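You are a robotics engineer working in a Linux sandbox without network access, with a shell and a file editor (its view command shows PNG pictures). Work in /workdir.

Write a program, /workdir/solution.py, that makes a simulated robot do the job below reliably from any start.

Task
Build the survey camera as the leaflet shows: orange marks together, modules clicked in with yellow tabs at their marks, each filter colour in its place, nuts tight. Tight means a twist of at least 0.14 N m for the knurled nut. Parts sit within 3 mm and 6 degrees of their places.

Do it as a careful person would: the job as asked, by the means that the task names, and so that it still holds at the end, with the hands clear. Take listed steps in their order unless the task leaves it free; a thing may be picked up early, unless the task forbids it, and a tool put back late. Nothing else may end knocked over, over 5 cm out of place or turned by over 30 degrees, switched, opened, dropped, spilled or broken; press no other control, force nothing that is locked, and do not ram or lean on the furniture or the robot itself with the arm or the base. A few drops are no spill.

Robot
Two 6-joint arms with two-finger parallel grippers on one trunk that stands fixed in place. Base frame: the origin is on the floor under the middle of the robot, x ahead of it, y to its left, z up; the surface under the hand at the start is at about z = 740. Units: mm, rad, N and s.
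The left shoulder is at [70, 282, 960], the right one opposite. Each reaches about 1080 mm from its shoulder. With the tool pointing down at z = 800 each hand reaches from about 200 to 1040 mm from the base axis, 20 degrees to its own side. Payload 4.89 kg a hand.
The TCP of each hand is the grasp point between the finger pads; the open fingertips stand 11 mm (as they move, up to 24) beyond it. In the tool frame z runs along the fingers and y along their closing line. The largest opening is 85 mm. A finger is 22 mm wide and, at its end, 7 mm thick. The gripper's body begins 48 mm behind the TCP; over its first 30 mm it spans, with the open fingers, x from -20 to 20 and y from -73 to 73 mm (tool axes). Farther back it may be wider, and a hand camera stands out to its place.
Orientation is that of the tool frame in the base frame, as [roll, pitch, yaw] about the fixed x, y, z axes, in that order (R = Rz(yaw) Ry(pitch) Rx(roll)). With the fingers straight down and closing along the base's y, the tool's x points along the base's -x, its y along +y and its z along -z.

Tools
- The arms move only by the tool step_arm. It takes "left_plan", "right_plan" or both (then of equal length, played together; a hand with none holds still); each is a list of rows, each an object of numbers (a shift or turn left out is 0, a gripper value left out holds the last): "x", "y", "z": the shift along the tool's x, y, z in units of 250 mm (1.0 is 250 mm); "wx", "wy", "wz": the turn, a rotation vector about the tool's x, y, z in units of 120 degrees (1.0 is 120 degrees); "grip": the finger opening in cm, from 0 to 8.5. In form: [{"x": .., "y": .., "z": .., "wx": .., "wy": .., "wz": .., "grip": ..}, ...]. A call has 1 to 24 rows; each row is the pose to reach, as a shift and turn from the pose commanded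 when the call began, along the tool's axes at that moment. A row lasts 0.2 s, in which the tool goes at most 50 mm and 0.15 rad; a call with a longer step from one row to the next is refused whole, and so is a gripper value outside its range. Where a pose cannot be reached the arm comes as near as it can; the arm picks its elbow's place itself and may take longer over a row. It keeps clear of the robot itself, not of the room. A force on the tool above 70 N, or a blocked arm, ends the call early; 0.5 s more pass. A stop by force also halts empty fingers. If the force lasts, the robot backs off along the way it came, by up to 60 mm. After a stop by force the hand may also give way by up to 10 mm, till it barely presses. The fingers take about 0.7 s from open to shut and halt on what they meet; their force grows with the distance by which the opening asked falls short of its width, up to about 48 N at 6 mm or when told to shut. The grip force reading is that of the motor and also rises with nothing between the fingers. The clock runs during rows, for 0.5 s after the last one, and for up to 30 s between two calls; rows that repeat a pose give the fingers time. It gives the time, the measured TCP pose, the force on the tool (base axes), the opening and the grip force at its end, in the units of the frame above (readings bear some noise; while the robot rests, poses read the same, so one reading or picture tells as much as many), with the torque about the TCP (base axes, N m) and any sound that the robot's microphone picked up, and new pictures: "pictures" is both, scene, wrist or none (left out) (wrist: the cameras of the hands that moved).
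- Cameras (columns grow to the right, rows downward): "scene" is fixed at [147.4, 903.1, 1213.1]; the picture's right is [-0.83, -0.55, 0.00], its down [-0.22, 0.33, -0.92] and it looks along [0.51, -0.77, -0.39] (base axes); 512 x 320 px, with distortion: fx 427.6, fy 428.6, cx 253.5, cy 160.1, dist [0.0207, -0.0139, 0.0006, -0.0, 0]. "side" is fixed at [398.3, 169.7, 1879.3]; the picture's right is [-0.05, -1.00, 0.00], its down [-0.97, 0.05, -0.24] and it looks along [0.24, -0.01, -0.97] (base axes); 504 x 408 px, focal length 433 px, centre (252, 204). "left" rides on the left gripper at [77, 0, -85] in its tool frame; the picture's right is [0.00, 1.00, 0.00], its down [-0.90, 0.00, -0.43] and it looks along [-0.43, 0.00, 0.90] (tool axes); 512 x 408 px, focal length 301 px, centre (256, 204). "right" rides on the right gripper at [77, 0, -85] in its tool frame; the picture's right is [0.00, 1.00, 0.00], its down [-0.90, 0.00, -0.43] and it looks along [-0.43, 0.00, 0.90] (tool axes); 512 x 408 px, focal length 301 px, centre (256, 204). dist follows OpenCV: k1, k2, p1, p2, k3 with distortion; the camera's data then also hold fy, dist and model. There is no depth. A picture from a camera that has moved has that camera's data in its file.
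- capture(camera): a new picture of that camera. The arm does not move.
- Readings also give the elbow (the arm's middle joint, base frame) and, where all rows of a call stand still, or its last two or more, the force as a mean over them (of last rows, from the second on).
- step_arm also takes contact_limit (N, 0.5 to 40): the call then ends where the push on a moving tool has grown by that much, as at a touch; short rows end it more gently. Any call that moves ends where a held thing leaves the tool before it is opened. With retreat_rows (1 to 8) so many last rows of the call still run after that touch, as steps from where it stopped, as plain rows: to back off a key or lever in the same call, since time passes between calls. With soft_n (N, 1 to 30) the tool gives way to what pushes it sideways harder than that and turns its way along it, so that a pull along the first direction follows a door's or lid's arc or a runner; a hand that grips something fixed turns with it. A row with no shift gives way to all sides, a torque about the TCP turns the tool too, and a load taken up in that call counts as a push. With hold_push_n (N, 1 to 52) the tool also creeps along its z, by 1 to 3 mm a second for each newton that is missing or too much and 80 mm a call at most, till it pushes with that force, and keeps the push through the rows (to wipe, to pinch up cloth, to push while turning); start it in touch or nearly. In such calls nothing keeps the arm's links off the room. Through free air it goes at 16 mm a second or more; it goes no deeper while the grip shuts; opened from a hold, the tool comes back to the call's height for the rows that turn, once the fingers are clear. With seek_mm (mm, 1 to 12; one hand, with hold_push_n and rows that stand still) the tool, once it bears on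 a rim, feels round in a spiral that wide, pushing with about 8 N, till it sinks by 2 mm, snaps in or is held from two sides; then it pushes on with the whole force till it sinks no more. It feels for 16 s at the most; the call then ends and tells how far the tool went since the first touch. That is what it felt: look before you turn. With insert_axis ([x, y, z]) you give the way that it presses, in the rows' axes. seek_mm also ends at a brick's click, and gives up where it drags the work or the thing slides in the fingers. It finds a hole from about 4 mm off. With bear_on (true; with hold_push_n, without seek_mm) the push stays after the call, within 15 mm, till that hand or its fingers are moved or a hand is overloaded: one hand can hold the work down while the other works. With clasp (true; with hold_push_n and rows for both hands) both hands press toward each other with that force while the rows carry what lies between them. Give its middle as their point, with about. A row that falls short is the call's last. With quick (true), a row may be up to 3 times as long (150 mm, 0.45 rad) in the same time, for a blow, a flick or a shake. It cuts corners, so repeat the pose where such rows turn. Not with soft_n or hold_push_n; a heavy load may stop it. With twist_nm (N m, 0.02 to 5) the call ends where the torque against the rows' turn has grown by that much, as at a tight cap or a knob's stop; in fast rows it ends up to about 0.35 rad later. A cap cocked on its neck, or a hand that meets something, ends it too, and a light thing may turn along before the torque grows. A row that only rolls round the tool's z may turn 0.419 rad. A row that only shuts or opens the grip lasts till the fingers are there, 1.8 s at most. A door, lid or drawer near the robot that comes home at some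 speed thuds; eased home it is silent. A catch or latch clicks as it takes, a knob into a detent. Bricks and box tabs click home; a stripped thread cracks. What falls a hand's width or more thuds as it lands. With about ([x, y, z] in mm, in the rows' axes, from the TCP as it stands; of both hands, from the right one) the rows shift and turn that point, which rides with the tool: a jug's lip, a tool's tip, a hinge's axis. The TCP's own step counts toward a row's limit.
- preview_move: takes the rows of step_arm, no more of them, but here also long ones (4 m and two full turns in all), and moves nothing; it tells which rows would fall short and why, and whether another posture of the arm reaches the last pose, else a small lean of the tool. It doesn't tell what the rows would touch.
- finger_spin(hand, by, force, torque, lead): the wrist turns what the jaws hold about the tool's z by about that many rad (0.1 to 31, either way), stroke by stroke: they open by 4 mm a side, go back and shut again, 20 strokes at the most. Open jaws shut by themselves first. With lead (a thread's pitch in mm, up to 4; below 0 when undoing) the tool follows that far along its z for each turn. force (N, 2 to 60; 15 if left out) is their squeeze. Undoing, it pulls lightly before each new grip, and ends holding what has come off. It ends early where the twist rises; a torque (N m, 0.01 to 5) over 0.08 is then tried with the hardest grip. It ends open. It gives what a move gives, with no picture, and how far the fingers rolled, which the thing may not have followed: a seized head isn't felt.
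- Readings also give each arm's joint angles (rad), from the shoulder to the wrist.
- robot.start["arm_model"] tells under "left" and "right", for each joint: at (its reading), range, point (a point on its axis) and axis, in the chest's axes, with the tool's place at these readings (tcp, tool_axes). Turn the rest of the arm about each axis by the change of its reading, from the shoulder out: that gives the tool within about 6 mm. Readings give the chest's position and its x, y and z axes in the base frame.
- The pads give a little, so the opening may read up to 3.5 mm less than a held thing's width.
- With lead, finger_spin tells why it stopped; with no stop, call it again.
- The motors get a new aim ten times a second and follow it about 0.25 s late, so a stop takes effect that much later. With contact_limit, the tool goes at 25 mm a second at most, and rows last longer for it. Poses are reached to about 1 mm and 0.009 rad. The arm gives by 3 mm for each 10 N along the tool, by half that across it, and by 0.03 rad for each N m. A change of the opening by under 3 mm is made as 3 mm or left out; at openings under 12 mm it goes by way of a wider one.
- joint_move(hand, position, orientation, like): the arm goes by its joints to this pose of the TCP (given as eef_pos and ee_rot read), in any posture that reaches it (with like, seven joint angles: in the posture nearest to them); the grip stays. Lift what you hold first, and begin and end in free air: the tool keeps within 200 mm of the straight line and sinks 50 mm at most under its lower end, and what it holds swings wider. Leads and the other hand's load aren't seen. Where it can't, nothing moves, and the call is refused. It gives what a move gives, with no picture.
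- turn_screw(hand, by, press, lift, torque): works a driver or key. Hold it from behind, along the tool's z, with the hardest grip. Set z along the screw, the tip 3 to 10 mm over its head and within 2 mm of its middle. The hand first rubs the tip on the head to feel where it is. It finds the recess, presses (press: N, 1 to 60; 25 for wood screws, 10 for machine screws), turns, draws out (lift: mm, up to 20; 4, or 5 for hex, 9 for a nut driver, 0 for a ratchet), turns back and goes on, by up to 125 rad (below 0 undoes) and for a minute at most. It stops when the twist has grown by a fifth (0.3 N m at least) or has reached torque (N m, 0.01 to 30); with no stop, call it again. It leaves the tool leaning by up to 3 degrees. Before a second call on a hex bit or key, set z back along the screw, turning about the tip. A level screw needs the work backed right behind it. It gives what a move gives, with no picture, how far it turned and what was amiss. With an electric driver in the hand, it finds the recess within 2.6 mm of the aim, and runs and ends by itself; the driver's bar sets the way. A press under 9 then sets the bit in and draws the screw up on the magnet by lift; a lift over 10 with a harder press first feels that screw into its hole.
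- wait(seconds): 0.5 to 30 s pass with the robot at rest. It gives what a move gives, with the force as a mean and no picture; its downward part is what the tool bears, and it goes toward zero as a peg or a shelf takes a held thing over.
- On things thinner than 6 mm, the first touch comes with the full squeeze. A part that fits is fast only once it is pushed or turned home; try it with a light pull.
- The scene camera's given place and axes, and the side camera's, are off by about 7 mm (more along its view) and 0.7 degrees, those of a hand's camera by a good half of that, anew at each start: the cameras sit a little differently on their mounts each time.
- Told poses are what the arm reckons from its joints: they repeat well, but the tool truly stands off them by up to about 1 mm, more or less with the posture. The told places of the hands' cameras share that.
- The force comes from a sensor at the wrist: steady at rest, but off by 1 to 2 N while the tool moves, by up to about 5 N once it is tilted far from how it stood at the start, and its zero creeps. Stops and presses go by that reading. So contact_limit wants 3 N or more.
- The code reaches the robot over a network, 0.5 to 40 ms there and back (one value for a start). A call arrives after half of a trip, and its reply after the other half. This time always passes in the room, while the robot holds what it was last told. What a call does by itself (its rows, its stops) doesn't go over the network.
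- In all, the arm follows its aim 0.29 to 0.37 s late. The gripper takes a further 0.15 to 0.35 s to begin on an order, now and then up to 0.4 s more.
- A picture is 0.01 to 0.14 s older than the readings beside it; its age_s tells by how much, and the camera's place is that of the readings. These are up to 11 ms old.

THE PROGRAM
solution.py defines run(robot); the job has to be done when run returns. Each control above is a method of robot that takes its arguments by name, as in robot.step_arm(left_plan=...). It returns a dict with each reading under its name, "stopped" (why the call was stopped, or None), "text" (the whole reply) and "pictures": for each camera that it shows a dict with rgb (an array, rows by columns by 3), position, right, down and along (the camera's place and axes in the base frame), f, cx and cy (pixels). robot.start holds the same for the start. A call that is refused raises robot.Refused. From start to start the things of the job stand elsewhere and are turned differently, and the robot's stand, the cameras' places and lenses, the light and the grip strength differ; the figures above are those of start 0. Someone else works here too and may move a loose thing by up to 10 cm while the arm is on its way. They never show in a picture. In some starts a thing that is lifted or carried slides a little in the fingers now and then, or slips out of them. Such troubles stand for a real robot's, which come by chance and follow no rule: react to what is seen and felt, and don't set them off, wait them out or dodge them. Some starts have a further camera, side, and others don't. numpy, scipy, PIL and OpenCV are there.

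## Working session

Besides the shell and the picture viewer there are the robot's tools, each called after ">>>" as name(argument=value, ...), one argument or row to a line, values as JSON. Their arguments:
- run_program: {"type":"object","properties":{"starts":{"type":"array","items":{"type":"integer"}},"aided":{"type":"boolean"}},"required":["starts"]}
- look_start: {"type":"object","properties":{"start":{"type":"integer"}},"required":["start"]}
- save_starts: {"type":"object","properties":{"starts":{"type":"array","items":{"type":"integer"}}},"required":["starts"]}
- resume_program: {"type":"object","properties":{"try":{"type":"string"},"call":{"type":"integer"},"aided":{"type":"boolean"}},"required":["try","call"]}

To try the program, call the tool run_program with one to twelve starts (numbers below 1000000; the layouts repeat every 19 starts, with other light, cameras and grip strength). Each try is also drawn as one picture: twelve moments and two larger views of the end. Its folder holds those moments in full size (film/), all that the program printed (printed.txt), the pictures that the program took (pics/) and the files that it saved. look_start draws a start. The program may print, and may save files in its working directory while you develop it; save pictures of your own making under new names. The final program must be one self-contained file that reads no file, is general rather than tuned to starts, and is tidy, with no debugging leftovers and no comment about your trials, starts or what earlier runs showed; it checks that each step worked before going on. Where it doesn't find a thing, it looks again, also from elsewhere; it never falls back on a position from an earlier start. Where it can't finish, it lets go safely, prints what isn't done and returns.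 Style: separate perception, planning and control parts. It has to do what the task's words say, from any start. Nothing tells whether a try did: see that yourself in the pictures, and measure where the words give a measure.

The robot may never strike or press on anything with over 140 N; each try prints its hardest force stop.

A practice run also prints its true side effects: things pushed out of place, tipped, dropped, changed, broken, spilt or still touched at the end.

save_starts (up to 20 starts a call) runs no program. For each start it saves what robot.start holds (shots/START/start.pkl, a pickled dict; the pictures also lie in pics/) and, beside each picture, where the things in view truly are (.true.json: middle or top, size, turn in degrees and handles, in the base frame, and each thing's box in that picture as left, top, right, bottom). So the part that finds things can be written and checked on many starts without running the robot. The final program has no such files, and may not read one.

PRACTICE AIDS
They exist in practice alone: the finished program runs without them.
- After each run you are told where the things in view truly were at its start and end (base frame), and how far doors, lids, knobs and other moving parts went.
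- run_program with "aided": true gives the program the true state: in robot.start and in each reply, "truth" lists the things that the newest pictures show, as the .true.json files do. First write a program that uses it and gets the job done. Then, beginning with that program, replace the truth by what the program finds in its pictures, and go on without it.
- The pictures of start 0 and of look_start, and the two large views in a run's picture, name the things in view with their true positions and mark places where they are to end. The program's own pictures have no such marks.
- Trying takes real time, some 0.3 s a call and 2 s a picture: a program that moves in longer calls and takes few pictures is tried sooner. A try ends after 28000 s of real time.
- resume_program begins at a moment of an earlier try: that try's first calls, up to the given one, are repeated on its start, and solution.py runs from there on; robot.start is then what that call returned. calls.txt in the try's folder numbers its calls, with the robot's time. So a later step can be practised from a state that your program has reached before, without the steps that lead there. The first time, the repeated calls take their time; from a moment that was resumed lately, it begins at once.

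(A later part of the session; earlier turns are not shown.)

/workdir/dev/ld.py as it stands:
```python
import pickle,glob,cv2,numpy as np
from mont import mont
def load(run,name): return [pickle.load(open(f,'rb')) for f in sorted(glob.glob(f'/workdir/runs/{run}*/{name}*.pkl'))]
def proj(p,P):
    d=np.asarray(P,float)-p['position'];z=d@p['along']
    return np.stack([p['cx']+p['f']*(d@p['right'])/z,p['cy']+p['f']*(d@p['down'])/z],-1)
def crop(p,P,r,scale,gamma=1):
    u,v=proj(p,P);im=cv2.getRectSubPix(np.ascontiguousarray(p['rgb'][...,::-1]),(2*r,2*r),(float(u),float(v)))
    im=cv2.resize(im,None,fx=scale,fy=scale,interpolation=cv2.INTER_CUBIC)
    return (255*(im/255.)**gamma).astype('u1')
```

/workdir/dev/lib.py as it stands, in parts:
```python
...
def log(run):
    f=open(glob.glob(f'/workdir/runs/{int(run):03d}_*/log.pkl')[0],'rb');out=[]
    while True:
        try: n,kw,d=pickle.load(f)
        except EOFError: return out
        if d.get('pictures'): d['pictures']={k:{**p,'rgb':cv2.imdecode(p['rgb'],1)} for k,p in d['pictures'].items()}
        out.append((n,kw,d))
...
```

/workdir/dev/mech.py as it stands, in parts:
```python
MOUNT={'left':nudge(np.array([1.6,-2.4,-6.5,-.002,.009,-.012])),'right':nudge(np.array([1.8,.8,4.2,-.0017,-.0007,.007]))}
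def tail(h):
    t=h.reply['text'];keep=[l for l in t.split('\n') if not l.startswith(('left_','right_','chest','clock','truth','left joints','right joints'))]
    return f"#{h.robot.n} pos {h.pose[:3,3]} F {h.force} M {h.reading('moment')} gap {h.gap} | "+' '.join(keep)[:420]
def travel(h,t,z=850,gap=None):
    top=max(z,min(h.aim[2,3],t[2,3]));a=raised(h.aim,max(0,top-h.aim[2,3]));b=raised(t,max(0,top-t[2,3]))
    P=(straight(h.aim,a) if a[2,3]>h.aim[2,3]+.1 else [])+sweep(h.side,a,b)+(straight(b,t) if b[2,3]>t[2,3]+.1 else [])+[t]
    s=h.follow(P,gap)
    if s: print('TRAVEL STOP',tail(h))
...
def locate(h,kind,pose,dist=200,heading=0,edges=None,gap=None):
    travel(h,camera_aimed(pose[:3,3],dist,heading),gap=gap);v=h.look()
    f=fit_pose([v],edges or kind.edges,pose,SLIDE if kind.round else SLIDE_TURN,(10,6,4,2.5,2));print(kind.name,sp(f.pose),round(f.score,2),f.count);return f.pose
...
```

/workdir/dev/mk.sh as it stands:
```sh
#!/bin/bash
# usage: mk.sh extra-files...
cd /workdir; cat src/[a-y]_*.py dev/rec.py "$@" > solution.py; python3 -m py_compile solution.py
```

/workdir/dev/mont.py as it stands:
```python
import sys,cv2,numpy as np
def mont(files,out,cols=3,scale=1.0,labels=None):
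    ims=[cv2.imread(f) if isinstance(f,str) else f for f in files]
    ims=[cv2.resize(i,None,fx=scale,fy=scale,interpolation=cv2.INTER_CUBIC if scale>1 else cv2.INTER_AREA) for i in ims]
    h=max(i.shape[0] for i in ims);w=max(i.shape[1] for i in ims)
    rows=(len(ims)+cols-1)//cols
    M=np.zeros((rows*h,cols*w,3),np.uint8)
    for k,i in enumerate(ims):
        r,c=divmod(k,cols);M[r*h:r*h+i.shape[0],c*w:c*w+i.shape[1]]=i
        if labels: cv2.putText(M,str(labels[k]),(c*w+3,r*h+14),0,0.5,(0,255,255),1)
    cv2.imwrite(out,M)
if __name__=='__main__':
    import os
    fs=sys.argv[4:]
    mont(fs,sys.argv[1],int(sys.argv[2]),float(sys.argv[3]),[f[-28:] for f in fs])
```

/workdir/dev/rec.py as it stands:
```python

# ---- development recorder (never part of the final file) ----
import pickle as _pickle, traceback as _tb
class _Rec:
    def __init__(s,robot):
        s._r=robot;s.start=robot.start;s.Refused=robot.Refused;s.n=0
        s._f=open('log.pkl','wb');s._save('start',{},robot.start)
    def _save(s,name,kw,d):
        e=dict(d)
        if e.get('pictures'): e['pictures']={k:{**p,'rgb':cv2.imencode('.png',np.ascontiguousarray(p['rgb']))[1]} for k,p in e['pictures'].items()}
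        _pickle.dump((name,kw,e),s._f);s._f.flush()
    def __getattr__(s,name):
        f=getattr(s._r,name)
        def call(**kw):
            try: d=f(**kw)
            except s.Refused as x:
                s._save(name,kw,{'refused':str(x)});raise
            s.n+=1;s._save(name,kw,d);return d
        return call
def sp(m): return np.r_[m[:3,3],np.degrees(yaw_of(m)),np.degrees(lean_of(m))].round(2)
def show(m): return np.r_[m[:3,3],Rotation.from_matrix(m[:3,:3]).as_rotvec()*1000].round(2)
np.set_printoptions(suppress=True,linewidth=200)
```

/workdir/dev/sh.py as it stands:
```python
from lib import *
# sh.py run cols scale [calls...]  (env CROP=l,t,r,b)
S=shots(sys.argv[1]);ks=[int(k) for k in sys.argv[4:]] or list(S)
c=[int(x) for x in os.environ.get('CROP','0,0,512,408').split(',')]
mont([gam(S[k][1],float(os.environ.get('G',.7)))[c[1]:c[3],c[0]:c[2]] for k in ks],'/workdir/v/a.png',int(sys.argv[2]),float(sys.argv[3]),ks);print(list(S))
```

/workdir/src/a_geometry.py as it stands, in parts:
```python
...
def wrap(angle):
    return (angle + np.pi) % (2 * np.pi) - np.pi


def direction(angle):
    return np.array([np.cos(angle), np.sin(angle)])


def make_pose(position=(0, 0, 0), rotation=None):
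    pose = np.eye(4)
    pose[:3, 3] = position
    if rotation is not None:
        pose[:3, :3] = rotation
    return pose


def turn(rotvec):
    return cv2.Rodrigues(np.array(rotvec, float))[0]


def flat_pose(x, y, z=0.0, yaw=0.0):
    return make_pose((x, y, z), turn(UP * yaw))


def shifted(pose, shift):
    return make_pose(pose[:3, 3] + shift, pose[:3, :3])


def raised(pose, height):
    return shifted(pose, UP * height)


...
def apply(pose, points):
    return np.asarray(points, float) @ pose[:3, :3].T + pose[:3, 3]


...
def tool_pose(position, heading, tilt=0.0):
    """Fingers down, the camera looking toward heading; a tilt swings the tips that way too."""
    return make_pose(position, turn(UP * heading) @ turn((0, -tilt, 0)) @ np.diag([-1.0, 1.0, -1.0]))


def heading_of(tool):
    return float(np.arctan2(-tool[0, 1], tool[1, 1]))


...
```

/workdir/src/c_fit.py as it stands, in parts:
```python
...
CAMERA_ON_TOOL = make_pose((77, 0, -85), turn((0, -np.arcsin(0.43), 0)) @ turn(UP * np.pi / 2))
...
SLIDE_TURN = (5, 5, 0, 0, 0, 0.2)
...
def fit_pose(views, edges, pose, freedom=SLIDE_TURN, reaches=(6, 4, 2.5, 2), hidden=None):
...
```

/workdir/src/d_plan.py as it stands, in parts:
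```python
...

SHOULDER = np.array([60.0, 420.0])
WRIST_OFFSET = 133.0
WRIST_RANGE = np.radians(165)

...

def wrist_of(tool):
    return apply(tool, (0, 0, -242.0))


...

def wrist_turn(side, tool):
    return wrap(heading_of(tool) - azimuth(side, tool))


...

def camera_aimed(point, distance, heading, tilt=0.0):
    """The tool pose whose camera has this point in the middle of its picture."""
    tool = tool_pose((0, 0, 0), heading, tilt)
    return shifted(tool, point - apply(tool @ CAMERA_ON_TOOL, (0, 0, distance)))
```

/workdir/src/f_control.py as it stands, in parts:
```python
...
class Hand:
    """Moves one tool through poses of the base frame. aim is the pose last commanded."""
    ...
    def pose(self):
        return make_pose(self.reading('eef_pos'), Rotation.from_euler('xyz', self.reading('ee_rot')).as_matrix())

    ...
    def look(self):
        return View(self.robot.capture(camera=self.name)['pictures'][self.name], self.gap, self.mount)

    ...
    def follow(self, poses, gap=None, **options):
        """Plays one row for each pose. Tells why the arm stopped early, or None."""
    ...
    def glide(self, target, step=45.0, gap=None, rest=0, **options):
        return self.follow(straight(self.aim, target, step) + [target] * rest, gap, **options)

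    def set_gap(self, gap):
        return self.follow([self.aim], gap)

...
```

```bash
cd /workdir; head -12 runs/008_start0/printed.txt | cut -c1-300; python3 dev/sh.py 8 5 0.6; python3 - <<'E'
import sys;sys.path.insert(0,'dev')
from lib import *
L=log(8)
for i in (82,84):
    d=L[i][2];print(i,L[i][1],{k:v for k,v in d.items() if not k.startswith(('right','chest','text','truth','pictures'))}); print(d['text'][-500:])
E
```

```text
filter cup [803.28 -76.48 748.5    0.     0.  ] 0.8 69
board [760.06  73.04 748.5  170.42   0.  ] 0.79 406
picked #12 pos [803.3 -76.4 781.8] F [ 0.52  0.72 -0.15] M [-0.13, 0.1, 0.01] gap 31.2 | 
inhand [0.03 0.19 0.   0.   0.  ] 0.56 50 free [-2.05  0.43  5.17 -0.03  3.31] 0.55
wrist -32.67407645039841 [801.28683523  40.78350649 787.80004926]
inhand [-0.15  0.09  0.    0.    0.  ] 0.62 50 free [-2.61  0.24  5.54  0.01  2.71] 0.5
hover #21 pos [801.1  40.6 807.4] F [0.9 0.5 0.4] M [-0.08, 0.14, 0.0] gap 31.2 | 
touch #22 pos [801.3  41.  788. ] F [0.5 0.6 0.8] M [-0.1, 0.08, 0.01] gap 31.2 | stopped in row 13 (right hand): the force on the tool changed by as much as was asked; the commanded pose now lies on the row's line, as far along as the tool got 6.199950743074737
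push 8 #24 pos [801.6  41.2 788. ] F [-0.68 -0.11  7.03] M [-0.05, 0.18, 0.02] gap 31.2 |  6.199980326049399
push 15 #25 pos [802.3  41.3 787.9] F [-1.95 -0.77 12.96] M [-0.21, 0.12, 0.01] gap 31.2 |  6.100045067577867
push 25 #26 pos [802.3  41.3 787.8] F [-2.72 -1.15 22.36] M [-0.11, 0.17, 0.07] gap 31.2 |  6.000238065392068
#27 pos [802.1  41.3 787.8] F [0.48 0.39 0.46] M [-0.07, 0.06, 0.0] gap 38.0 | 
[3, 5, 14, 16, 23, 29, 31, 33, 41, 44, 49, 51, 53, 59, 62, 64, 73, 75, 78, 80, 83, 85, 87]
82 {'hand': 'left', 'by': 20, 'force': 15, 'torque': 0.2, 'lead': 0.8} {'stopped': None, 'clock': 264.2, 'left_eef_pos': [681.5, 44.3, 808.2], 'left_ee_rot': [-3.14, -0.012, 0.18], 'left_force': [0.2, 0.7, 0.3], 'left_mean force': [0.32, 0.84, 0.04], 'left_moment': [-0.08, 0.01, 0.03], 'left_finger_gap': 26.0, 'left_finger_force': 0.0, 'left_joint angles': [0.361, 0.747, 0.0, 1.426, 2.185, 1.58, -2.601], 'left_elbow': [327.9, 310.9, 1272.1], 'fingers rolled': 18.5, 'strokes': 7}
1]
left_elbow: [327.9, 310.9, 1272.1]
right_eef_pos: [451.5, -479.5, 997.2]
right_ee_rot: [-3.136, -0.005, -3.136]
right_force: [0.6, 1.0, -0.3]
right_mean force: [0.69, 0.76, -0.31]
right_moment: [-0.13, 0.09, 0.0]
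right_finger_gap: 85.2
right_finger_force: 0.0
right_joint angles: [-0.492, -0.225, 0.0, 2.147, 1.922, 1.578, -0.496]
right_elbow: [-20.1, -369.0, 1374.2]
chest position: [0.1, 0.1, 960.1]
chest axes: [[1.0, 0.0, 0.0], [0.0, 1.0, 0.0], [0.0, 0.0, 1.0]]
fingers rolled: 18.5
strokes: 7
84 {'hand': 'left', 'by': 20, 'force': 15, 'torque': 0.2, 'lead': 0.8} {'stopped': None, 'clock': 326.6, 'left_eef_pos': [681.0, 44.7, 807.0], 'left_ee_rot': [3.129, -0.005, 0.178], 'left_force': [-0.2, 0.6, 0.0], 'left_mean force': [0.1, 0.7, 0.12], 'left_moment': [-0.07, -0.04, 0.02], 'left_finger_gap': 25.2, 'left_finger_force': 0.0, 'left_joint angles': [0.354, 0.745, 0.0, 1.433, 2.192, 1.562, -2.609], 'left_elbow': [327.8, 313.2, 1271.9], 'fingers rolled': 15.708, 'strokes': 6}
eft_elbow: [327.8, 313.2, 1271.9]
right_eef_pos: [451.5, -479.5, 997.2]
right_ee_rot: [-3.136, -0.005, -3.136]
right_force: [0.6, 0.9, -0.2]
right_mean force: [0.61, 0.85, -0.27]
right_moment: [-0.13, 0.08, -0.01]
right_finger_gap: 85.2
right_finger_force: 0.1
right_joint angles: [-0.492, -0.225, 0.0, 2.147, 1.922, 1.578, -0.496]
right_elbow: [-20.1, -369.0, 1374.2]
chest position: [0.1, 0.1, 960.1]
chest axes: [[1.0, 0.0, 0.0], [0.0, 1.0, 0.0], [0.0, 0.0, 1.0]]
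fingers rolled: 15.708
strokes: 6
```

View /workdir/v/a.png

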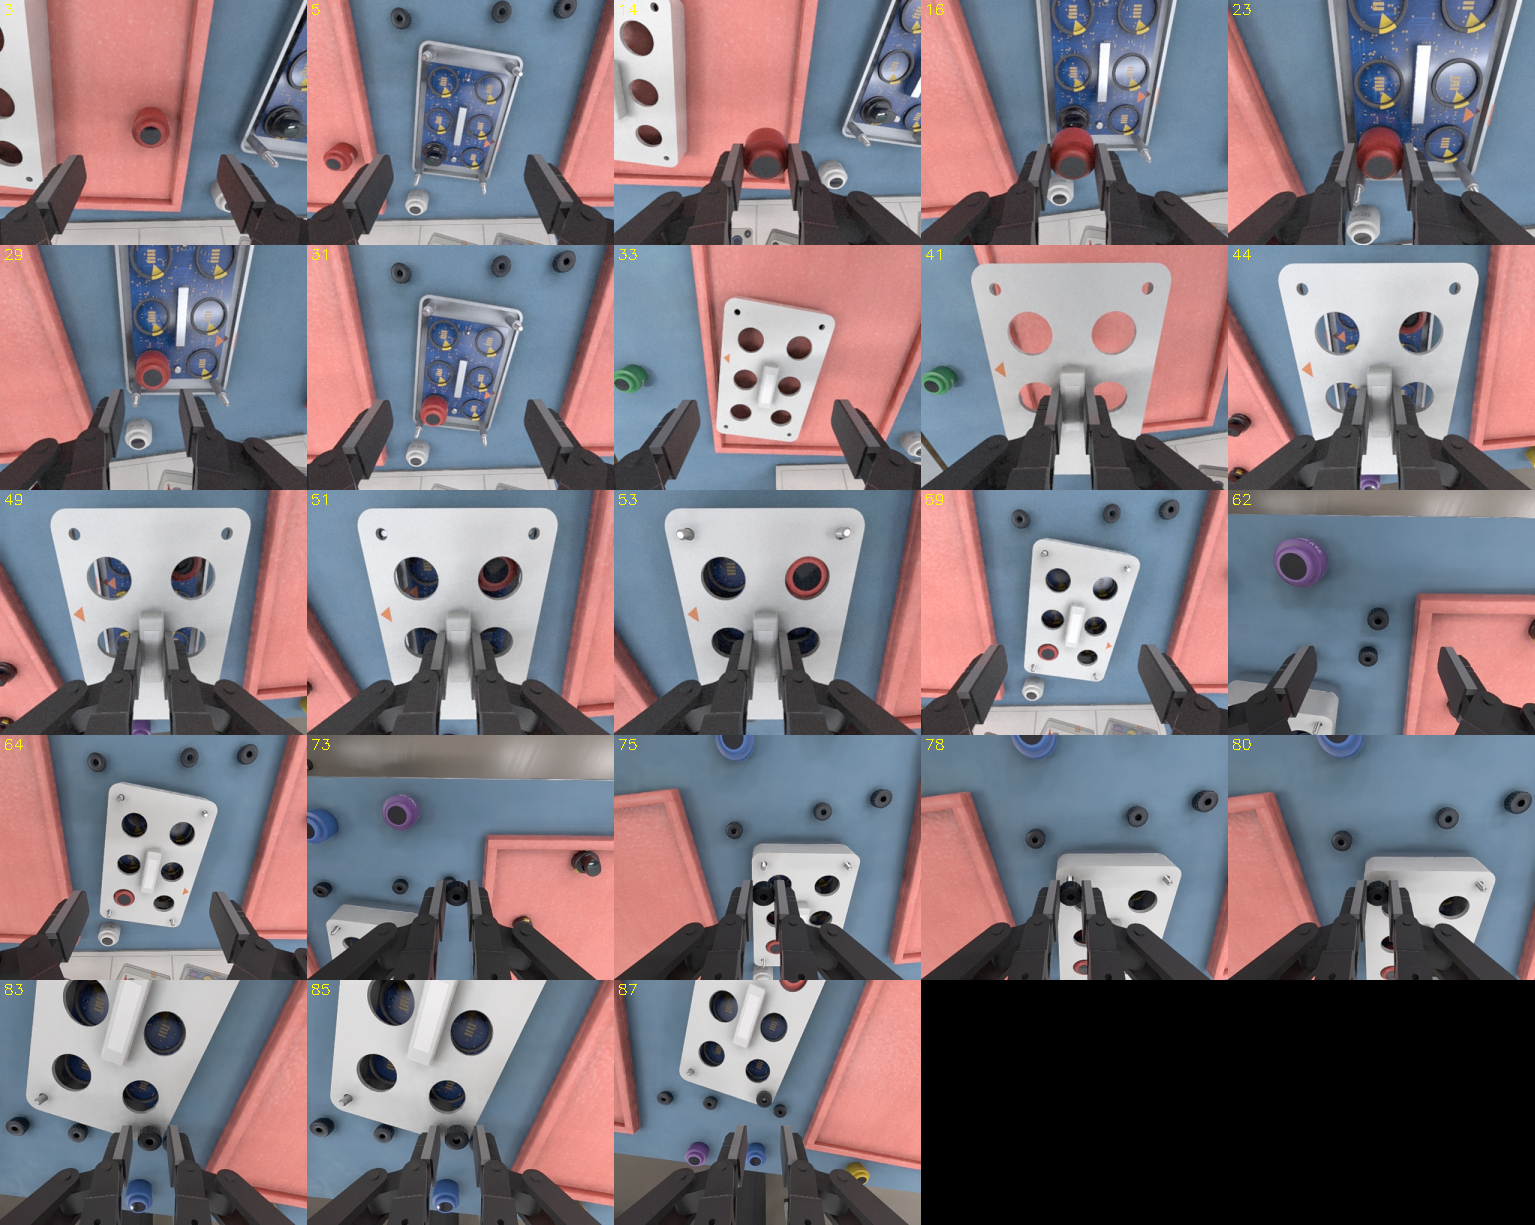

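```bash
cd /workdir; tail -8 runs/008_start0/calls.txt
cat > dev/m3.py <<'E'
def run(robot):
    robot=_Rec(robot);L=Hand(robot,'left');R=Hand(robot,'right');L.mount=MOUNT['left'];R.mount=MOUNT['right']
    V=flat_pose(758.26,73.44,753.2,np.radians(170.14))
    for k in range(3):
        L.reply=robot.finger_spin(hand='left',by=20,force=15,torque=0.2,lead=0.8);print('spin',tail(L),L.reply['clock']);L.aim=L.pose
        print(sp(fit_pose([L.look()],cover_edges,V,SLIDE_TURN,(20,12,6,3,2)).pose))
    L.glide(raised(L.aim,70));L.look()
E
dev/mk.sh dev/mech.py dev/m3.py
```

```text
143 198.9 s capture
144 200.2 s step_arm
145 264.2 s finger_spin
146 264.3 s capture
147 326.6 s finger_spin
148 326.6 s capture
149 327.6 s step_arm
150 327.6 s capture
```

>>> resume_program(
  try="runs/008_start0",
  call=147,
  aided=true,
)

```text
start 0: the program ran to its end; ended at 386 s after 8 calls; force stops 0; side effects: none; picture: runs/009_start0/film.png
truly, at the start (base frame, mm): camera chassis middle [784.0, 125.0, 763.0], turned 170.0 degrees; sensor board middle [816.0, 364.0, 755.0], turned 75.0 degrees; filter cup middle [572.0, 38.0, 752.0], turned -8.0 degrees; filter cup middle [775.0, -384.0, 752.0], turned 143.0 degrees; filter cup middle [563.0, -130.0, 752.0], turned 75.0 degrees; filter cup middle [803.0, -76.0, 760.0], turned 170.0 degrees; filter cup middle [558.0, 125.0, 752.0], turned -120.0 degrees; filter cup middle [891.0, 8.0, 752.0], turned -91.0 degrees; camera cover middle [770.0, -214.0, 766.0], turned -10.0 degrees; sensor module middle [666.0, 429.0, 758.0], turned 168.0 degrees; sensor module middle [703.0, 335.0, 758.0], turned -105.0 degrees; sensor module middle [703.0, 265.0, 758.0], turned -30.0 degrees; sensor module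 middle [695.0, 567.0, 750.0], turned 143.0 degrees; sensor module middle [550.0, 366.0, 750.0], turned 128.0 degrees; sensor module middle [609.0, 318.0, 758.0], turned 118.0 degrees; knurled nut middle [604.0, 179.0, 746.0], turned 145.0 degrees
truly, at the end (base frame, mm): camera chassis middle [763.0, 49.0, 763.0], turned 153.0 degrees; sensor board middle [764.0, 49.0, 755.0], turned 153.0 degrees; filter cup middle [572.0, 38.0, 752.0], turned -8.0 degrees; filter cup middle [775.0, -384.0, 752.0], turned 143.0 degrees; filter cup middle [563.0, -130.0, 752.0], turned 75.0 degrees; filter cup middle [794.0, 6.0, 766.0], turned 143.0 degrees; filter cup middle [558.0, 125.0, 752.0], turned -120.0 degrees; filter cup middle [891.0, 8.0, 752.0], turned -91.0 degrees; camera cover middle [763.0, 49.0, 771.0], turned 152.0 degrees; sensor module middle [666.0, 429.0, 758.0], turned 168.0 degrees; sensor module middle [703.0, 265.0, 758.0], turned -30.0 degrees; sensor module middle [695.0, 567.0, 750.0], turned 143.0 degrees; sensor module middle [550.0, 366.0, 750.0], turned 128.0 degrees; sensor module middle [609.0, 318.0, 758.0], turned 118.0 degrees; knurled nut middle [681.0, 46.0, 783.0], turned 99.0 degrees; knurled nut middle [646.0, 112.0, 746.0], turned -83.0 degrees
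spin #1 pos [681.4  45.  807. ] F [0.09 0.45 0.17] M [-0.01, -0.04, 0.01] gap 25.2 | fingers rolled: 3.648 strokes: 4 stopped: the twist at the wrist rose to the torque asked for 360.3
[752.51  62.82 753.2  160.22   0.  ]
spin #3 pos [681.3  44.8 807. ] F [-0.25  0.9   0.25] M [-0.13, -0.09, 0.0] gap 25.2 | fingers rolled: 0.017 strokes: 2 stopped: the twist at the wrist rose to the torque asked for 372.2
[755.76  67.28 753.2  169.95   0.  ]
spin #5 pos [681.3  44.5 807. ] F [0.13 0.52 0.57] M [-0.1, 0.04, 0.01] gap 25.2 | fingers rolled: 0.017 strokes: 2 stopped: the twist at the wrist rose to the torque asked for 384.7
[759.07  72.26 753.2  171.17   0.  ]
```

```bash
cd /workdir; cat > dev/m3.py <<'E'
def run(robot):
    robot=_Rec(robot);L=Hand(robot,'left');R=Hand(robot,'right');L.mount=MOUNT['left'];R.mount=MOUNT['right']
    V=flat_pose(758.26,73.44,753.2,np.radians(170.14))
    def cov():
        f=fit_pose([L.look()],cover_edges,V,SLIDE_TURN,(20,12,6,3,2));return sp(f.pose),round(f.score,2)
    print(cov())
    L.reply=robot.finger_spin(hand='left',by=20,force=15,torque=0.07,lead=0.8);print('spin',tail(L),L.reply['clock']);L.aim=L.pose
    print(cov(),np.degrees(wrist_turn(1,L.pose)))
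    L.set_gap(0);print(tail(L))
    L.follow([L.aim]*3,hold_push_n=20);print('push',tail(L))
    h0=heading_of(L.pose)
    for k in range(24):
        L.glide(L.aim@make_pose(rotation=turn((0,0,.04))),rest=1);print(round(wrap(heading_of(L.pose)-h0),3),tail(L),cov() if k%4==3 else '')
    L.set_gap(26);L.glide(raised(L.aim,70));L.look()
E
dev/mk.sh dev/mech.py dev/m3.py
```

```text
(no output)
```

>>> resume_program(
  try="runs/008_start0",
  call=147,
  aided=true,
)

```text
start 0: the program ran to its end; ended at 390 s after 38 calls; force stops 0; side effects: none; picture: runs/010_start0/film.png
truly, at the start (base frame, mm): camera chassis middle [784.0, 125.0, 763.0], turned 170.0 degrees; sensor board middle [816.0, 364.0, 755.0], turned 75.0 degrees; filter cup middle [572.0, 38.0, 752.0], turned -8.0 degrees; filter cup middle [775.0, -384.0, 752.0], turned 143.0 degrees; filter cup middle [563.0, -130.0, 752.0], turned 75.0 degrees; filter cup middle [803.0, -76.0, 760.0], turned 170.0 degrees; filter cup middle [558.0, 125.0, 752.0], turned -120.0 degrees; filter cup middle [891.0, 8.0, 752.0], turned -91.0 degrees; camera cover middle [770.0, -214.0, 766.0], turned -10.0 degrees; sensor module middle [666.0, 429.0, 758.0], turned 168.0 degrees; sensor module middle [703.0, 335.0, 758.0], turned -105.0 degrees; sensor module middle [703.0, 265.0, 758.0], turned -30.0 degrees; sensor module middle [695.0, 567.0, 750.0], turned 143.0 degrees; sensor module middle [550.0, 366.0, 750.0], turned 128.0 degrees; sensor module middle [609.0, 318.0, 758.0], turned 118.0 degrees; knurled nut middle [604.0, 179.0, 746.0], turned 145.0 degrees
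truly, at the end (base frame, mm): camera chassis middle [758.0, 74.0, 763.0], turned 170.0 degrees; sensor board middle [759.0, 74.0, 755.0], turned 170.0 degrees; filter cup middle [572.0, 38.0, 752.0], turned -8.0 degrees; filter cup middle [775.0, -384.0, 752.0], turned 143.0 degrees; filter cup middle [563.0, -130.0, 752.0], turned 75.0 degrees; filter cup middle [801.0, 41.0, 766.0], turned 160.0 degrees; filter cup middle [558.0, 125.0, 752.0], turned -120.0 degrees; filter cup middle [891.0, 8.0, 752.0], turned -91.0 degrees; camera cover middle [758.0, 74.0, 771.0], turned 169.0 degrees; sensor module middle [666.0, 429.0, 758.0], turned 168.0 degrees; sensor module middle [703.0, 265.0, 758.0], turned -30.0 degrees; sensor module middle [695.0, 567.0, 750.0], turned 143.0 degrees; sensor module middle [550.0, 366.0, 750.0], turned 128.0 degrees; sensor module middle [609.0, 318.0, 758.0], turned 118.0 degrees; knurled nut middle [681.0, 46.0, 783.0], turned 109.0 degrees; knurled nut middle [646.0, 112.0, 746.0], turned -83.0 degrees
.36  2.85 15.91] M [-0.03, 0.11, 0.0] gap 16.0 | 
-0.033 #6 pos [680.7  45.4 806.8] F [-5.5  3.6 20.6] M [-0.08, 0.02, 0.12] gap 16.0 |  
-0.073 #7 pos [680.6  45.4 806.7] F [-5.   2.8 19.3] M [0.01, 0.05, 0.14] gap 16.0 |  
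-0.117 #8 pos [680.8  45.4 806.6] F [-5.5  3.2 19.3] M [0.01, 0.0, 0.1] gap 16.0 |  
-0.157 #9 pos [680.8  45.4 806.6] F [-5.3  3.3 19.1] M [-0.08, 0.05, 0.18] gap 16.0 |  (array([757.66,  73.8 , 753.2 , 169.66,   0.  ]), 0.78)
-0.19 #11 pos [680.8  45.6 806.4] F [-4.7  3.2 19.1] M [-0.05, 0.12, 0.18] gap 16.0 |  
-0.23 #12 pos [680.8  45.6 806.3] F [-4.9  2.5 18.9] M [-0.01, 0.06, 0.21] gap 16.4 |  
-0.271 #13 pos [680.8  45.5 806.3] F [-4.6  3.  19.2] M [-0.02, 0.15, 0.22] gap 16.4 |  
-0.309 #14 pos [680.8  45.5 806.2] F [-4.9  3.6 19.3] M [-0.11, 0.11, 0.24] gap 16.4 |  (array([757.63,  74.09, 753.2 , 169.73,   0.  ]), 0.83)
-0.347 #16 pos [680.8  45.5 806.2] F [-4.9  3.5 19.1] M [-0.09, 0.07, 0.27] gap 16.4 |  
-0.389 #17 pos [680.9  45.4 806.1] F [-4.9  3.  19. ] M [-0.06, 0.1, 0.28] gap 16.4 |  
-0.429 #18 pos [680.9  45.4 806. ] F [-5.   3.4 19.1] M [-0.07, 0.08, 0.3] gap 16.4 |  
-0.466 #19 pos [680.9  45.4 805.9] F [-4.8  3.  19.8] M [-0.02, 0.14, 0.3] gap 16.4 |  (array([757.92,  74.01, 753.2 , 169.66,   0.  ]), 0.78)
-0.511 #21 pos [680.9  45.4 805.9] F [-4.9  2.8 19.2] M [-0.03, 0.08, 0.33] gap 16.4 |  
-0.545 #22 pos [681.   45.3 805.9] F [-4.9  2.4 19.4] M [0.02, 0.07, 0.34] gap 16.4 |  
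-0.592 #23 pos [681.   45.3 805.7] F [-4.4  2.4 17.2] M [-0.05, 0.04, 0.32] gap 16.4 |  
-0.626 #24 pos [681.2  45.  805.5] F [-4.7  2.4 17.3] M [-0.03, 0.07, 0.31] gap 16.8 |  (array([757.88,  74.06, 753.2 , 169.52,   0.  ]), 0.78)
-0.672 #26 pos [681.   45.  805.1] F [-2.1  0.2 15.7] M [-0.08, 0.04, 0.31] gap 16.8 |  
-0.71 #27 pos [681.1  45.  804.8] F [-2.7  0.3 16.7] M [-0.12, -0.01, 0.26] gap 17.2 |  
-0.749 #28 pos [681.   45.  804.6] F [-1.7 -0.3 14.1] M [-0.09, 0.01, 0.24] gap 17.2 |  
-0.787 #29 pos [681.3  45.1 804.5] F [-1.6 -0.6 14.6] M [-0.08, 0.01, 0.22] gap 17.2 |  (array([757.99,  73.88, 753.2 , 169.57,   0.  ]), 0.77)
-0.836 #31 pos [681.2  45.1 804.2] F [-1.3 -0.4 14.8] M [-0.09, 0.09, 0.24] gap 17.2 |  
-0.878 #32 pos [681.2  45.2 804. ] F [-1.7  0.  14.1] M [-0.1, 0.09, 0.2] gap 17.2 |  
-0.916 #33 pos [681.1  45.1 803.8] F [-1.  -0.1 12.3] M [-0.12, 0.06, 0.16] gap 17.2 |  
-0.955 #34 pos [681.2  45.  803.6] F [-0.8  0.1 12.8] M [-0.16, 0.04, 0.14] gap 17.2 |  (array([757.98,  73.94, 753.2 , 169.71,   0.  ]), 0.66)
```

```bash
cd /workdir; cat runs/010*/printed.txt | cut -c1-220
```

```text
(array([757.48,  73.56, 753.2 , 169.9 ,   0.  ]), 0.76)
spin #2 pos [680.6  45.4 807.1] F [-0.12  0.57  0.35] M [-0.08, -0.07, 0.01] gap 25.2 | fingers rolled: 3.543 strokes: 4 stopped: the twist at the wrist rose to the torque asked for 359.8
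(array([757.39,  73.69, 753.2 , 169.58,   0.  ]), 0.74) 0.9946809690014997
#4 pos [680.6  45.5 807.1] F [-0.16  0.59  0.52] M [0.01, 0.05, 0.01] gap 16.0 | 
push #5 pos [680.6  45.4 807.1] F [-4.36  2.85 15.91] M [-0.03, 0.11, 0.0] gap 16.0 | 
-0.033 #6 pos [680.7  45.4 806.8] F [-5.5  3.6 20.6] M [-0.08, 0.02, 0.12] gap 16.0 |  
-0.073 #7 pos [680.6  45.4 806.7] F [-5.   2.8 19.3] M [0.01, 0.05, 0.14] gap 16.0 |  
-0.117 #8 pos [680.8  45.4 806.6] F [-5.5  3.2 19.3] M [0.01, 0.0, 0.1] gap 16.0 |  
-0.157 #9 pos [680.8  45.4 806.6] F [-5.3  3.3 19.1] M [-0.08, 0.05, 0.18] gap 16.0 |  (array([757.66,  73.8 , 753.2 , 169.66,   0.  ]), 0.78)
-0.19 #11 pos [680.8  45.6 806.4] F [-4.7  3.2 19.1] M [-0.05, 0.12, 0.18] gap 16.0 |  
-0.23 #12 pos [680.8  45.6 806.3] F [-4.9  2.5 18.9] M [-0.01, 0.06, 0.21] gap 16.4 |  
-0.271 #13 pos [680.8  45.5 806.3] F [-4.6  3.  19.2] M [-0.02, 0.15, 0.22] gap 16.4 |  
-0.309 #14 pos [680.8  45.5 806.2] F [-4.9  3.6 19.3] M [-0.11, 0.11, 0.24] gap 16.4 |  (array([757.63,  74.09, 753.2 , 169.73,   0.  ]), 0.83)
-0.347 #16 pos [680.8  45.5 806.2] F [-4.9  3.5 19.1] M [-0.09, 0.07, 0.27] gap 16.4 |  
-0.389 #17 pos [680.9  45.4 806.1] F [-4.9  3.  19. ] M [-0.06, 0.1, 0.28] gap 16.4 |  
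-0.429 #18 pos [680.9  45.4 806. ] F [-5.   3.4 19.1] M [-0.07, 0.08, 0.3] gap 16.4 |  
-0.466 #19 pos [680.9  45.4 805.9] F [-4.8  3.  19.8] M [-0.02, 0.14, 0.3] gap 16.4 |  (array([757.92,  74.01, 753.2 , 169.66,   0.  ]), 0.78)
-0.511 #21 pos [680.9  45.4 805.9] F [-4.9  2.8 19.2] M [-0.03, 0.08, 0.33] gap 16.4 |  
-0.545 #22 pos [681.   45.3 805.9] F [-4.9  2.4 19.4] M [0.02, 0.07, 0.34] gap 16.4 |  
-0.592 #23 pos [681.   45.3 805.7] F [-4.4  2.4 17.2] M [-0.05, 0.04, 0.32] gap 16.4 |  
-0.626 #24 pos [681.2  45.  805.5] F [-4.7  2.4 17.3] M [-0.03, 0.07, 0.31] gap 16.8 |  (array([757.88,  74.06, 753.2 , 169.52,   0.  ]), 0.78)
-0.672 #26 pos [681.   45.  805.1] F [-2.1  0.2 15.7] M [-0.08, 0.04, 0.31] gap 16.8 |  
-0.71 #27 pos [681.1  45.  804.8] F [-2.7  0.3 16.7] M [-0.12, -0.01, 0.26] gap 17.2 |  
-0.749 #28 pos [681.   45.  804.6] F [-1.7 -0.3 14.1] M [-0.09, 0.01, 0.24] gap 17.2 |  
-0.787 #29 pos [681.3  45.1 804.5] F [-1.6 -0.6 14.6] M [-0.08, 0.01, 0.22] gap 17.2 |  (array([757.99,  73.88, 753.2 , 169.57,   0.  ]), 0.77)
-0.836 #31 pos [681.2  45.1 804.2] F [-1.3 -0.4 14.8] M [-0.09, 0.09, 0.24] gap 17.2 |  
-0.878 #32 pos [681.2  45.2 804. ] F [-1.7  0.  14.1] M [-0.1, 0.09, 0.2] gap 17.2 |  
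-0.916 #33 pos [681.1  45.1 803.8] F [-1.  -0.1 12.3] M [-0.12, 0.06, 0.16] gap 17.2 |  
-0.955 #34 pos [681.2  45.  803.6] F [-0.8  0.1 12.8] M [-0.16, 0.04, 0.14] gap 17.2 |  (array([757.98,  73.94, 753.2 , 169.71,   0.  ]), 0.66)
```

```bash
cd /workdir; for r in 007 008 009 010; do ls -l --time-style=full-iso runs/${r}*/{solution.py,log.pkl,film.png,calls.txt} | awk '{print $7,$9}'; done; ls -l --time-style=full-iso dev/m1.py dev/m2.py dev/m3.py | awk '{print $7,$9}'; nproc
```

```text
00:00:00.000000000 runs/007_start0/calls.txt
00:00:00.000000000 runs/007_start0/film.png
05:57:33.165254772 runs/007_start0/log.pkl
05:56:10.678986654 runs/007_start0/solution.py
00:00:00.000000000 runs/008_start0/calls.txt
00:00:00.000000000 runs/008_start0/film.png
06:04:10.717269303 runs/008_start0/log.pkl
05:58:38.505784413 runs/008_start0/solution.py
00:00:00.000000000 runs/009_start0/calls.txt
00:00:00.000000000 runs/009_start0/film.png
06:10:52.833284000 runs/009_start0/log.pkl
06:05:17.739367757 runs/009_start0/solution.py
00:00:00.000000000 runs/010_start0/calls.txt
00:00:00.000000000 runs/010_start0/film.png
06:15:02.653293130 runs/010_start0/log.pkl
06:11:42.277247017 runs/010_start0/solution.py
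05:55:50.360437546 dev/m1.py
05:58:25.582111014 dev/m2.py
06:11:33.133285473 dev/m3.py
2
```

```bash
cd /workdir; ls runs/007_start0/film runs/008_start0/film; python3 -c "
import cv2;print(cv2.imread('runs/008_start0/film.png').shape)"
```

```text
runs/007_start0/film:
00_0s.png
01_8s.png
02_20s.png
03_25s.png
04_40s.png
05_45s.png
06_61s.png
07_67s.png
08_77s.png
09_83s.png
10_95s.png
11_95s.png

runs/008_start0/film:
00_0s.png
01_20s.png
02_31s.png
03_52s.png
04_72s.png
05_90s.png
06_102s.png
07_122s.png
08_144s.png
09_172s.png
10_193s.png
11_328s.png
(1000, 1280, 3)
```

View /workdir/runs/007_start0/film.png

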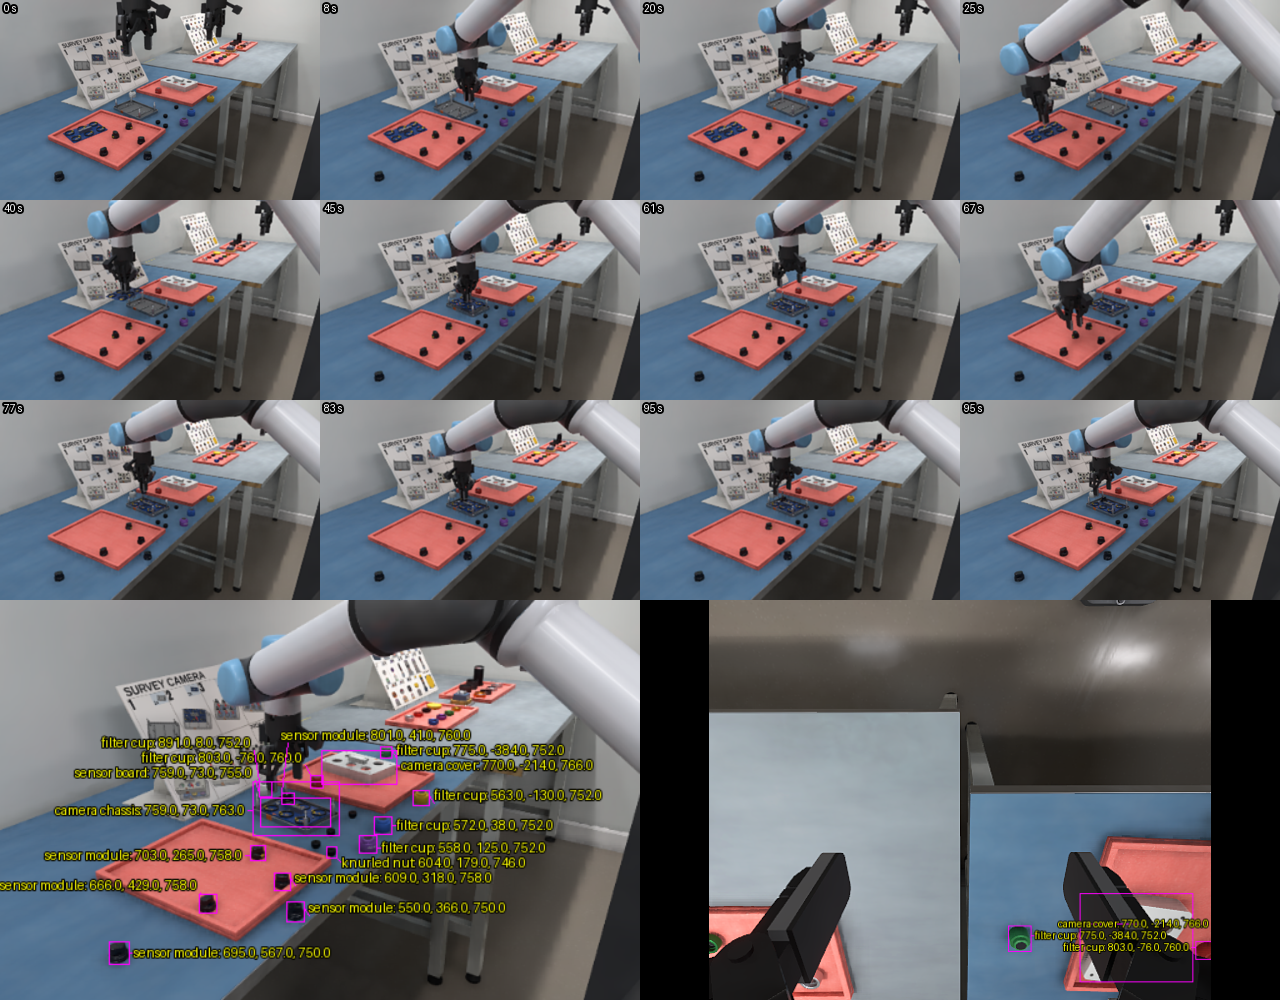

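```bash
cd /workdir; python3 - <<'E'
import pickle,numpy as np,cv2
d=pickle.load(open('shots/0/start.pkl','rb'))['pictures']
def ray(p,u,v): return np.array(p['position'],float),np.array(p['along'])+np.array(p['right'])*(u-p['cx'])/p['f']+np.array(p['down'])*(v-p['cy'])/p['f']
def tri(a,b):
    (p,r),(q,s)=a,b;t=np.linalg.lstsq(np.c_[r,-s],q-p,rcond=None)[0];return (p+t[0]*r).round(),(q+t[1]*s).round()
print(tri(ray(d['side'],213,8),ray(d['scene'],90,69)))
p,r=ray(d['side'],222,110);print(p+r*(740-p[2])/r[2])
p,r=ray(d['side'],382,108);print(p+r*(740-p[2])/r[2])
E
cat dev/geo.py | head -40; python3 dev/mont.py v/a.png 5 0.62 $(for i in $(seq 0 18); do echo shots/$i/pics/000_side.png; done)
```

```text
(array([1090.,  226.,  998.]), array([1091.,  226.,  998.]))
[955.29449001 226.97438712 740.        ]
[ 938.17239362 -230.13939234  740.        ]
import numpy as np, cv2
from scipy.spatial.transform import Rotation as Rot
from scipy.optimize import least_squares
from scipy.ndimage import map_coordinates, gaussian_filter1d
from ld import *
def rz(a): c,s=np.cos(a),np.sin(a); return np.array([[c,-s,0],[s,c,0],[0,0,1.]])
def cam(pic,cal):
    R=np.stack([pic['right'],pic['down'],pic['along']],1); u,_,v=np.linalg.svd(R);R=u@v
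    return pic['position']+R@cal[:3], R@Rot.from_rotvec(cal[3:6]/1000).as_matrix()
def pr(c,P):
    d=(P-c[0])@c[1]; return np.stack([256+301*d[...,0]/d[...,2],204+301*d[...,1]/d[...,2]],-1)
def circ(x,y,r,n=24,inward=False):
    a=np.arange(n)*2*np.pi/n;N=np.stack([np.cos(a),np.sin(a)],1)
    return np.array([x,y])+r*N,(-N if inward else N)
def rrect(l,w,r,nl=20,nw=14,nc=3,x=0,y=0):
    P=[];N=[]
    for k in range(4):
        a,b,n=(l/2,w/2,nw) if k%2==0 else (w/2,l/2,nl)
        t=(np.arange(n)+.5)/n*2-1
        p=[np.stack([a+0*t,t*(b-r)],1)];q=[np.stack([1+0*t,0*t],1)]
        if nc:
            an=(np.arange(nc)+.5)/nc*np.pi/2;u=np.stack([np.cos(an),np.sin(an)],1)
            p.append([a-r,b-r]+r*u);q.append(u)
        M=rz(k*np.pi/2)[:2,:2];P.append(np.vstack(p)@M.T);N.append(np.vstack(q)@M.T)
    return np.vstack(P)+[x,y],np.vstack(N)
def sil(PN,z0,z1,eye,only=None):
    P,N=PN;face=((eye[:2]-P)*N).sum(1)>0
    z=np.where(face,z0,z1);ok=np.ones(len(P),bool)
    if only=='away': ok=~face
    if only=='face': ok=face
    return np.c_[P,z],np.c_[-N[:,1],N[:,0],0*z],np.c_[N,0*z],ok
def side(x,y,r,z0,z1,eye,n=6):
    d=eye[:2]-[x,y];D=np.linalg.norm(d);a=np.arctan2(d[1],d[0]);b=np.arccos(min(r/D,1))
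    P=[];N=[]
    for s in(-1,1):
        u=np.array([np.cos(a+s*b),np.sin(a+s*b),0])
        for z in np.linspace(z0,z1,n): P.append([x,y,z]+r*u);N.append(u)
    return np.array(P,float),np.tile([0,0,1.],(2*n,1)),np.array(N),np.full(2*n,D>r*4)
def fit(pics,model,D,free,cal,pose,reach=(10,5,3,2,2),calfree=True,draw=None,posefree=(0,1,2,3),perview=False,scale=3):
    D=dict(D);cal=np.array(cal,float);pose=np.array(pose,float)
```

View /workdir/v/a.png

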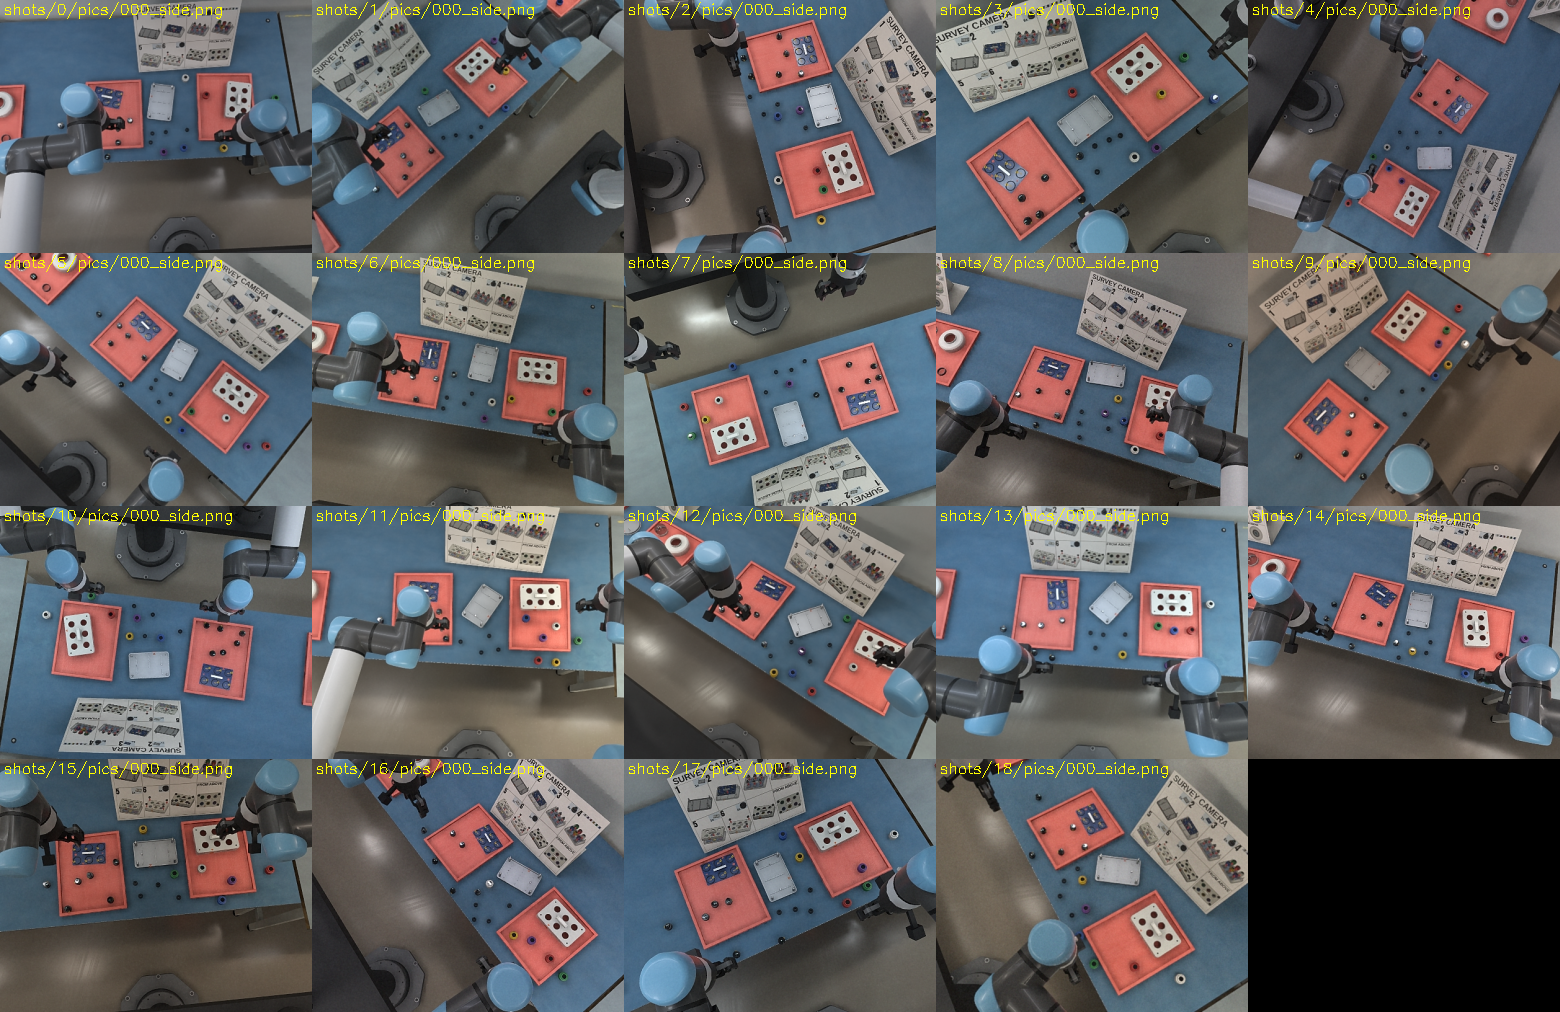

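```bash
cd /workdir; python3 - <<'E'
import re
s=open('src/d_plan.py').read()
s=s.replace('''SHOULDER = np.array([60.0, 420.0])
WRIST_OFFSET = 133.0
''','''SHOULDER = np.array([60.0, 420.0, 960.0])    # of the left arm, on its upright axis
WRIST_OFFSET = 133.0                         # from the plane of the arm's links, toward the other arm
STRETCH_LIMIT = 806.0                        # from shoulder to wrist; the arm is straight at 817
''')
a=s.index('def wrist_of');b=s.index('def wrist_turn')
s=s[:a]+'''def wrist_of(side, tool):
    """Where the tool's axis meets the wrist, from the shoulder."""
    return apply(tool, (0, 0, -242.0)) - SHOULDER * (1, side, 1)


def azimuth(side, tool):
    """The direction of the arm's links; at this heading the wrist is in the middle of its range."""
    x, y, _ = wrist_of(side, tool)
    return np.arctan2(y, x) + side * np.arcsin(WRIST_OFFSET / max(np.hypot(x, y), 200))


def stretch(side, tool):
    """How far the arm has to span from shoulder to wrist for this tool pose."""
    across = np.r_[direction(azimuth(side, tool) + np.pi / 2), 0]
    wrist, last_link = wrist_of(side, tool), np.cross(tool[:3, 2], across)
    return float(np.linalg.norm(wrist - (wrist @ across) * across - 100 * last_link / np.linalg.norm(last_link)))


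'''+s[b:]
s=s[:s.index('def camera_aimed')]+'''def viewpoint(side, point, distance, heading=0.0, tilt=0.0, aside=0.0):
    """A tool pose from which the camera sees the point, aside mm off the picture's middle.
    The tool leans as far as it takes to reach."""
    x, y, _ = point - SHOULDER * (1, side, 1)
    axis = np.array([y, -x, 0]) / np.hypot(x, y)
    for lean in np.radians(np.arange(0, 41, 4)):
        tool = make_pose(rotation=turn(axis * lean)) @ tool_pose((0, 0, 0), heading, tilt)
        tool = shifted(tool, point - apply(tool @ CAMERA_ON_TOOL, (aside, 0, distance)))
        if stretch(side, tool) < STRETCH_LIMIT - 10:
            break
    return tool
'''
open('src/d_plan.py','w').write(s)
s=open('dev/mech.py').read().replace("camera_aimed(pose[:3,3],dist,heading)","viewpoint(h.side,pose[:3,3],dist,heading)")
open('dev/mech.py','w').write(s)
E
cat > dev/c1.py <<'E'
def run(robot):
    robot=_Rec(robot);H=[Hand(robot,'left'),Hand(robot,'right')];T={};tags=[]
    def snap(h,tag):
        d=robot.capture(camera=h.name);tags.append((robot.n,tag))
        for t in d.get('truth') or []:
            L=T.setdefault(t['name'],[]);c=np.array(t['centre']);c[2]=t['foot_top_z'][0]
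            if all(np.linalg.norm(c-o)>8 for o in L): L.append(c)
    park=lambda h: travel(h,tool_pose((450,480*h.side,1000),0))
    park(H[1])
    for h in H:
        for x,y in ((600,150),(780,150),(780,450),(600,450)):
            travel(h,tool_pose((x,y*h.side,1055),0));snap(h,'survey')
        park(h)
    for h,name in zip(H,('sensor board','camera cover')):
        p=T[name][0]+[0,0,2 if h.side>0 else 25]
        for hd,tl,a,dist in ((0,0,0,230),(55,0,-70,240),(35,28,40,240),(-35,28,-40,240),(-55,0,70,240)):
            travel(h,viewpoint(h.side,p,dist,np.radians(hd),np.radians(tl),a));snap(h,'cal')
        travel(h,viewpoint(h.side,T['camera chassis'][0],260));snap(h,'chassis')
        for n in (('sensor module','knurled nut') if h.side>0 else ('filter cup',)):
            for p in sorted(list(T.get(n,[]))[:7],key=lambda p:-p[1]):
                if stretch(h.side,tool_pose(p+[0,0,60],0))<880:
                    travel(h,viewpoint(h.side,p,180));snap(h,n)
        park(h)
    _pickle.dump(tags,open('tags.pkl','wb'));print({k:len(v) for k,v in T.items()})
E
dev/mk.sh dev/mech.py dev/c1.py; python3 - <<'E'
import sys;sys.path.insert(0,'dev')
from lib import *
print(stretch(1,tool_pose((60+924,420,780),0)),stretch(-1,tool_pose((60+924,-420,780),0,.3)),stretch(1,tool_pose((599,323,1054),0)),np.linalg.norm([490.1-108.7+39,443.2-416.4+134-138*0,335.8]))
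E
```

```text
816.7346043094643 746.7331444937503 546.7031025956373 561.564279490781
```

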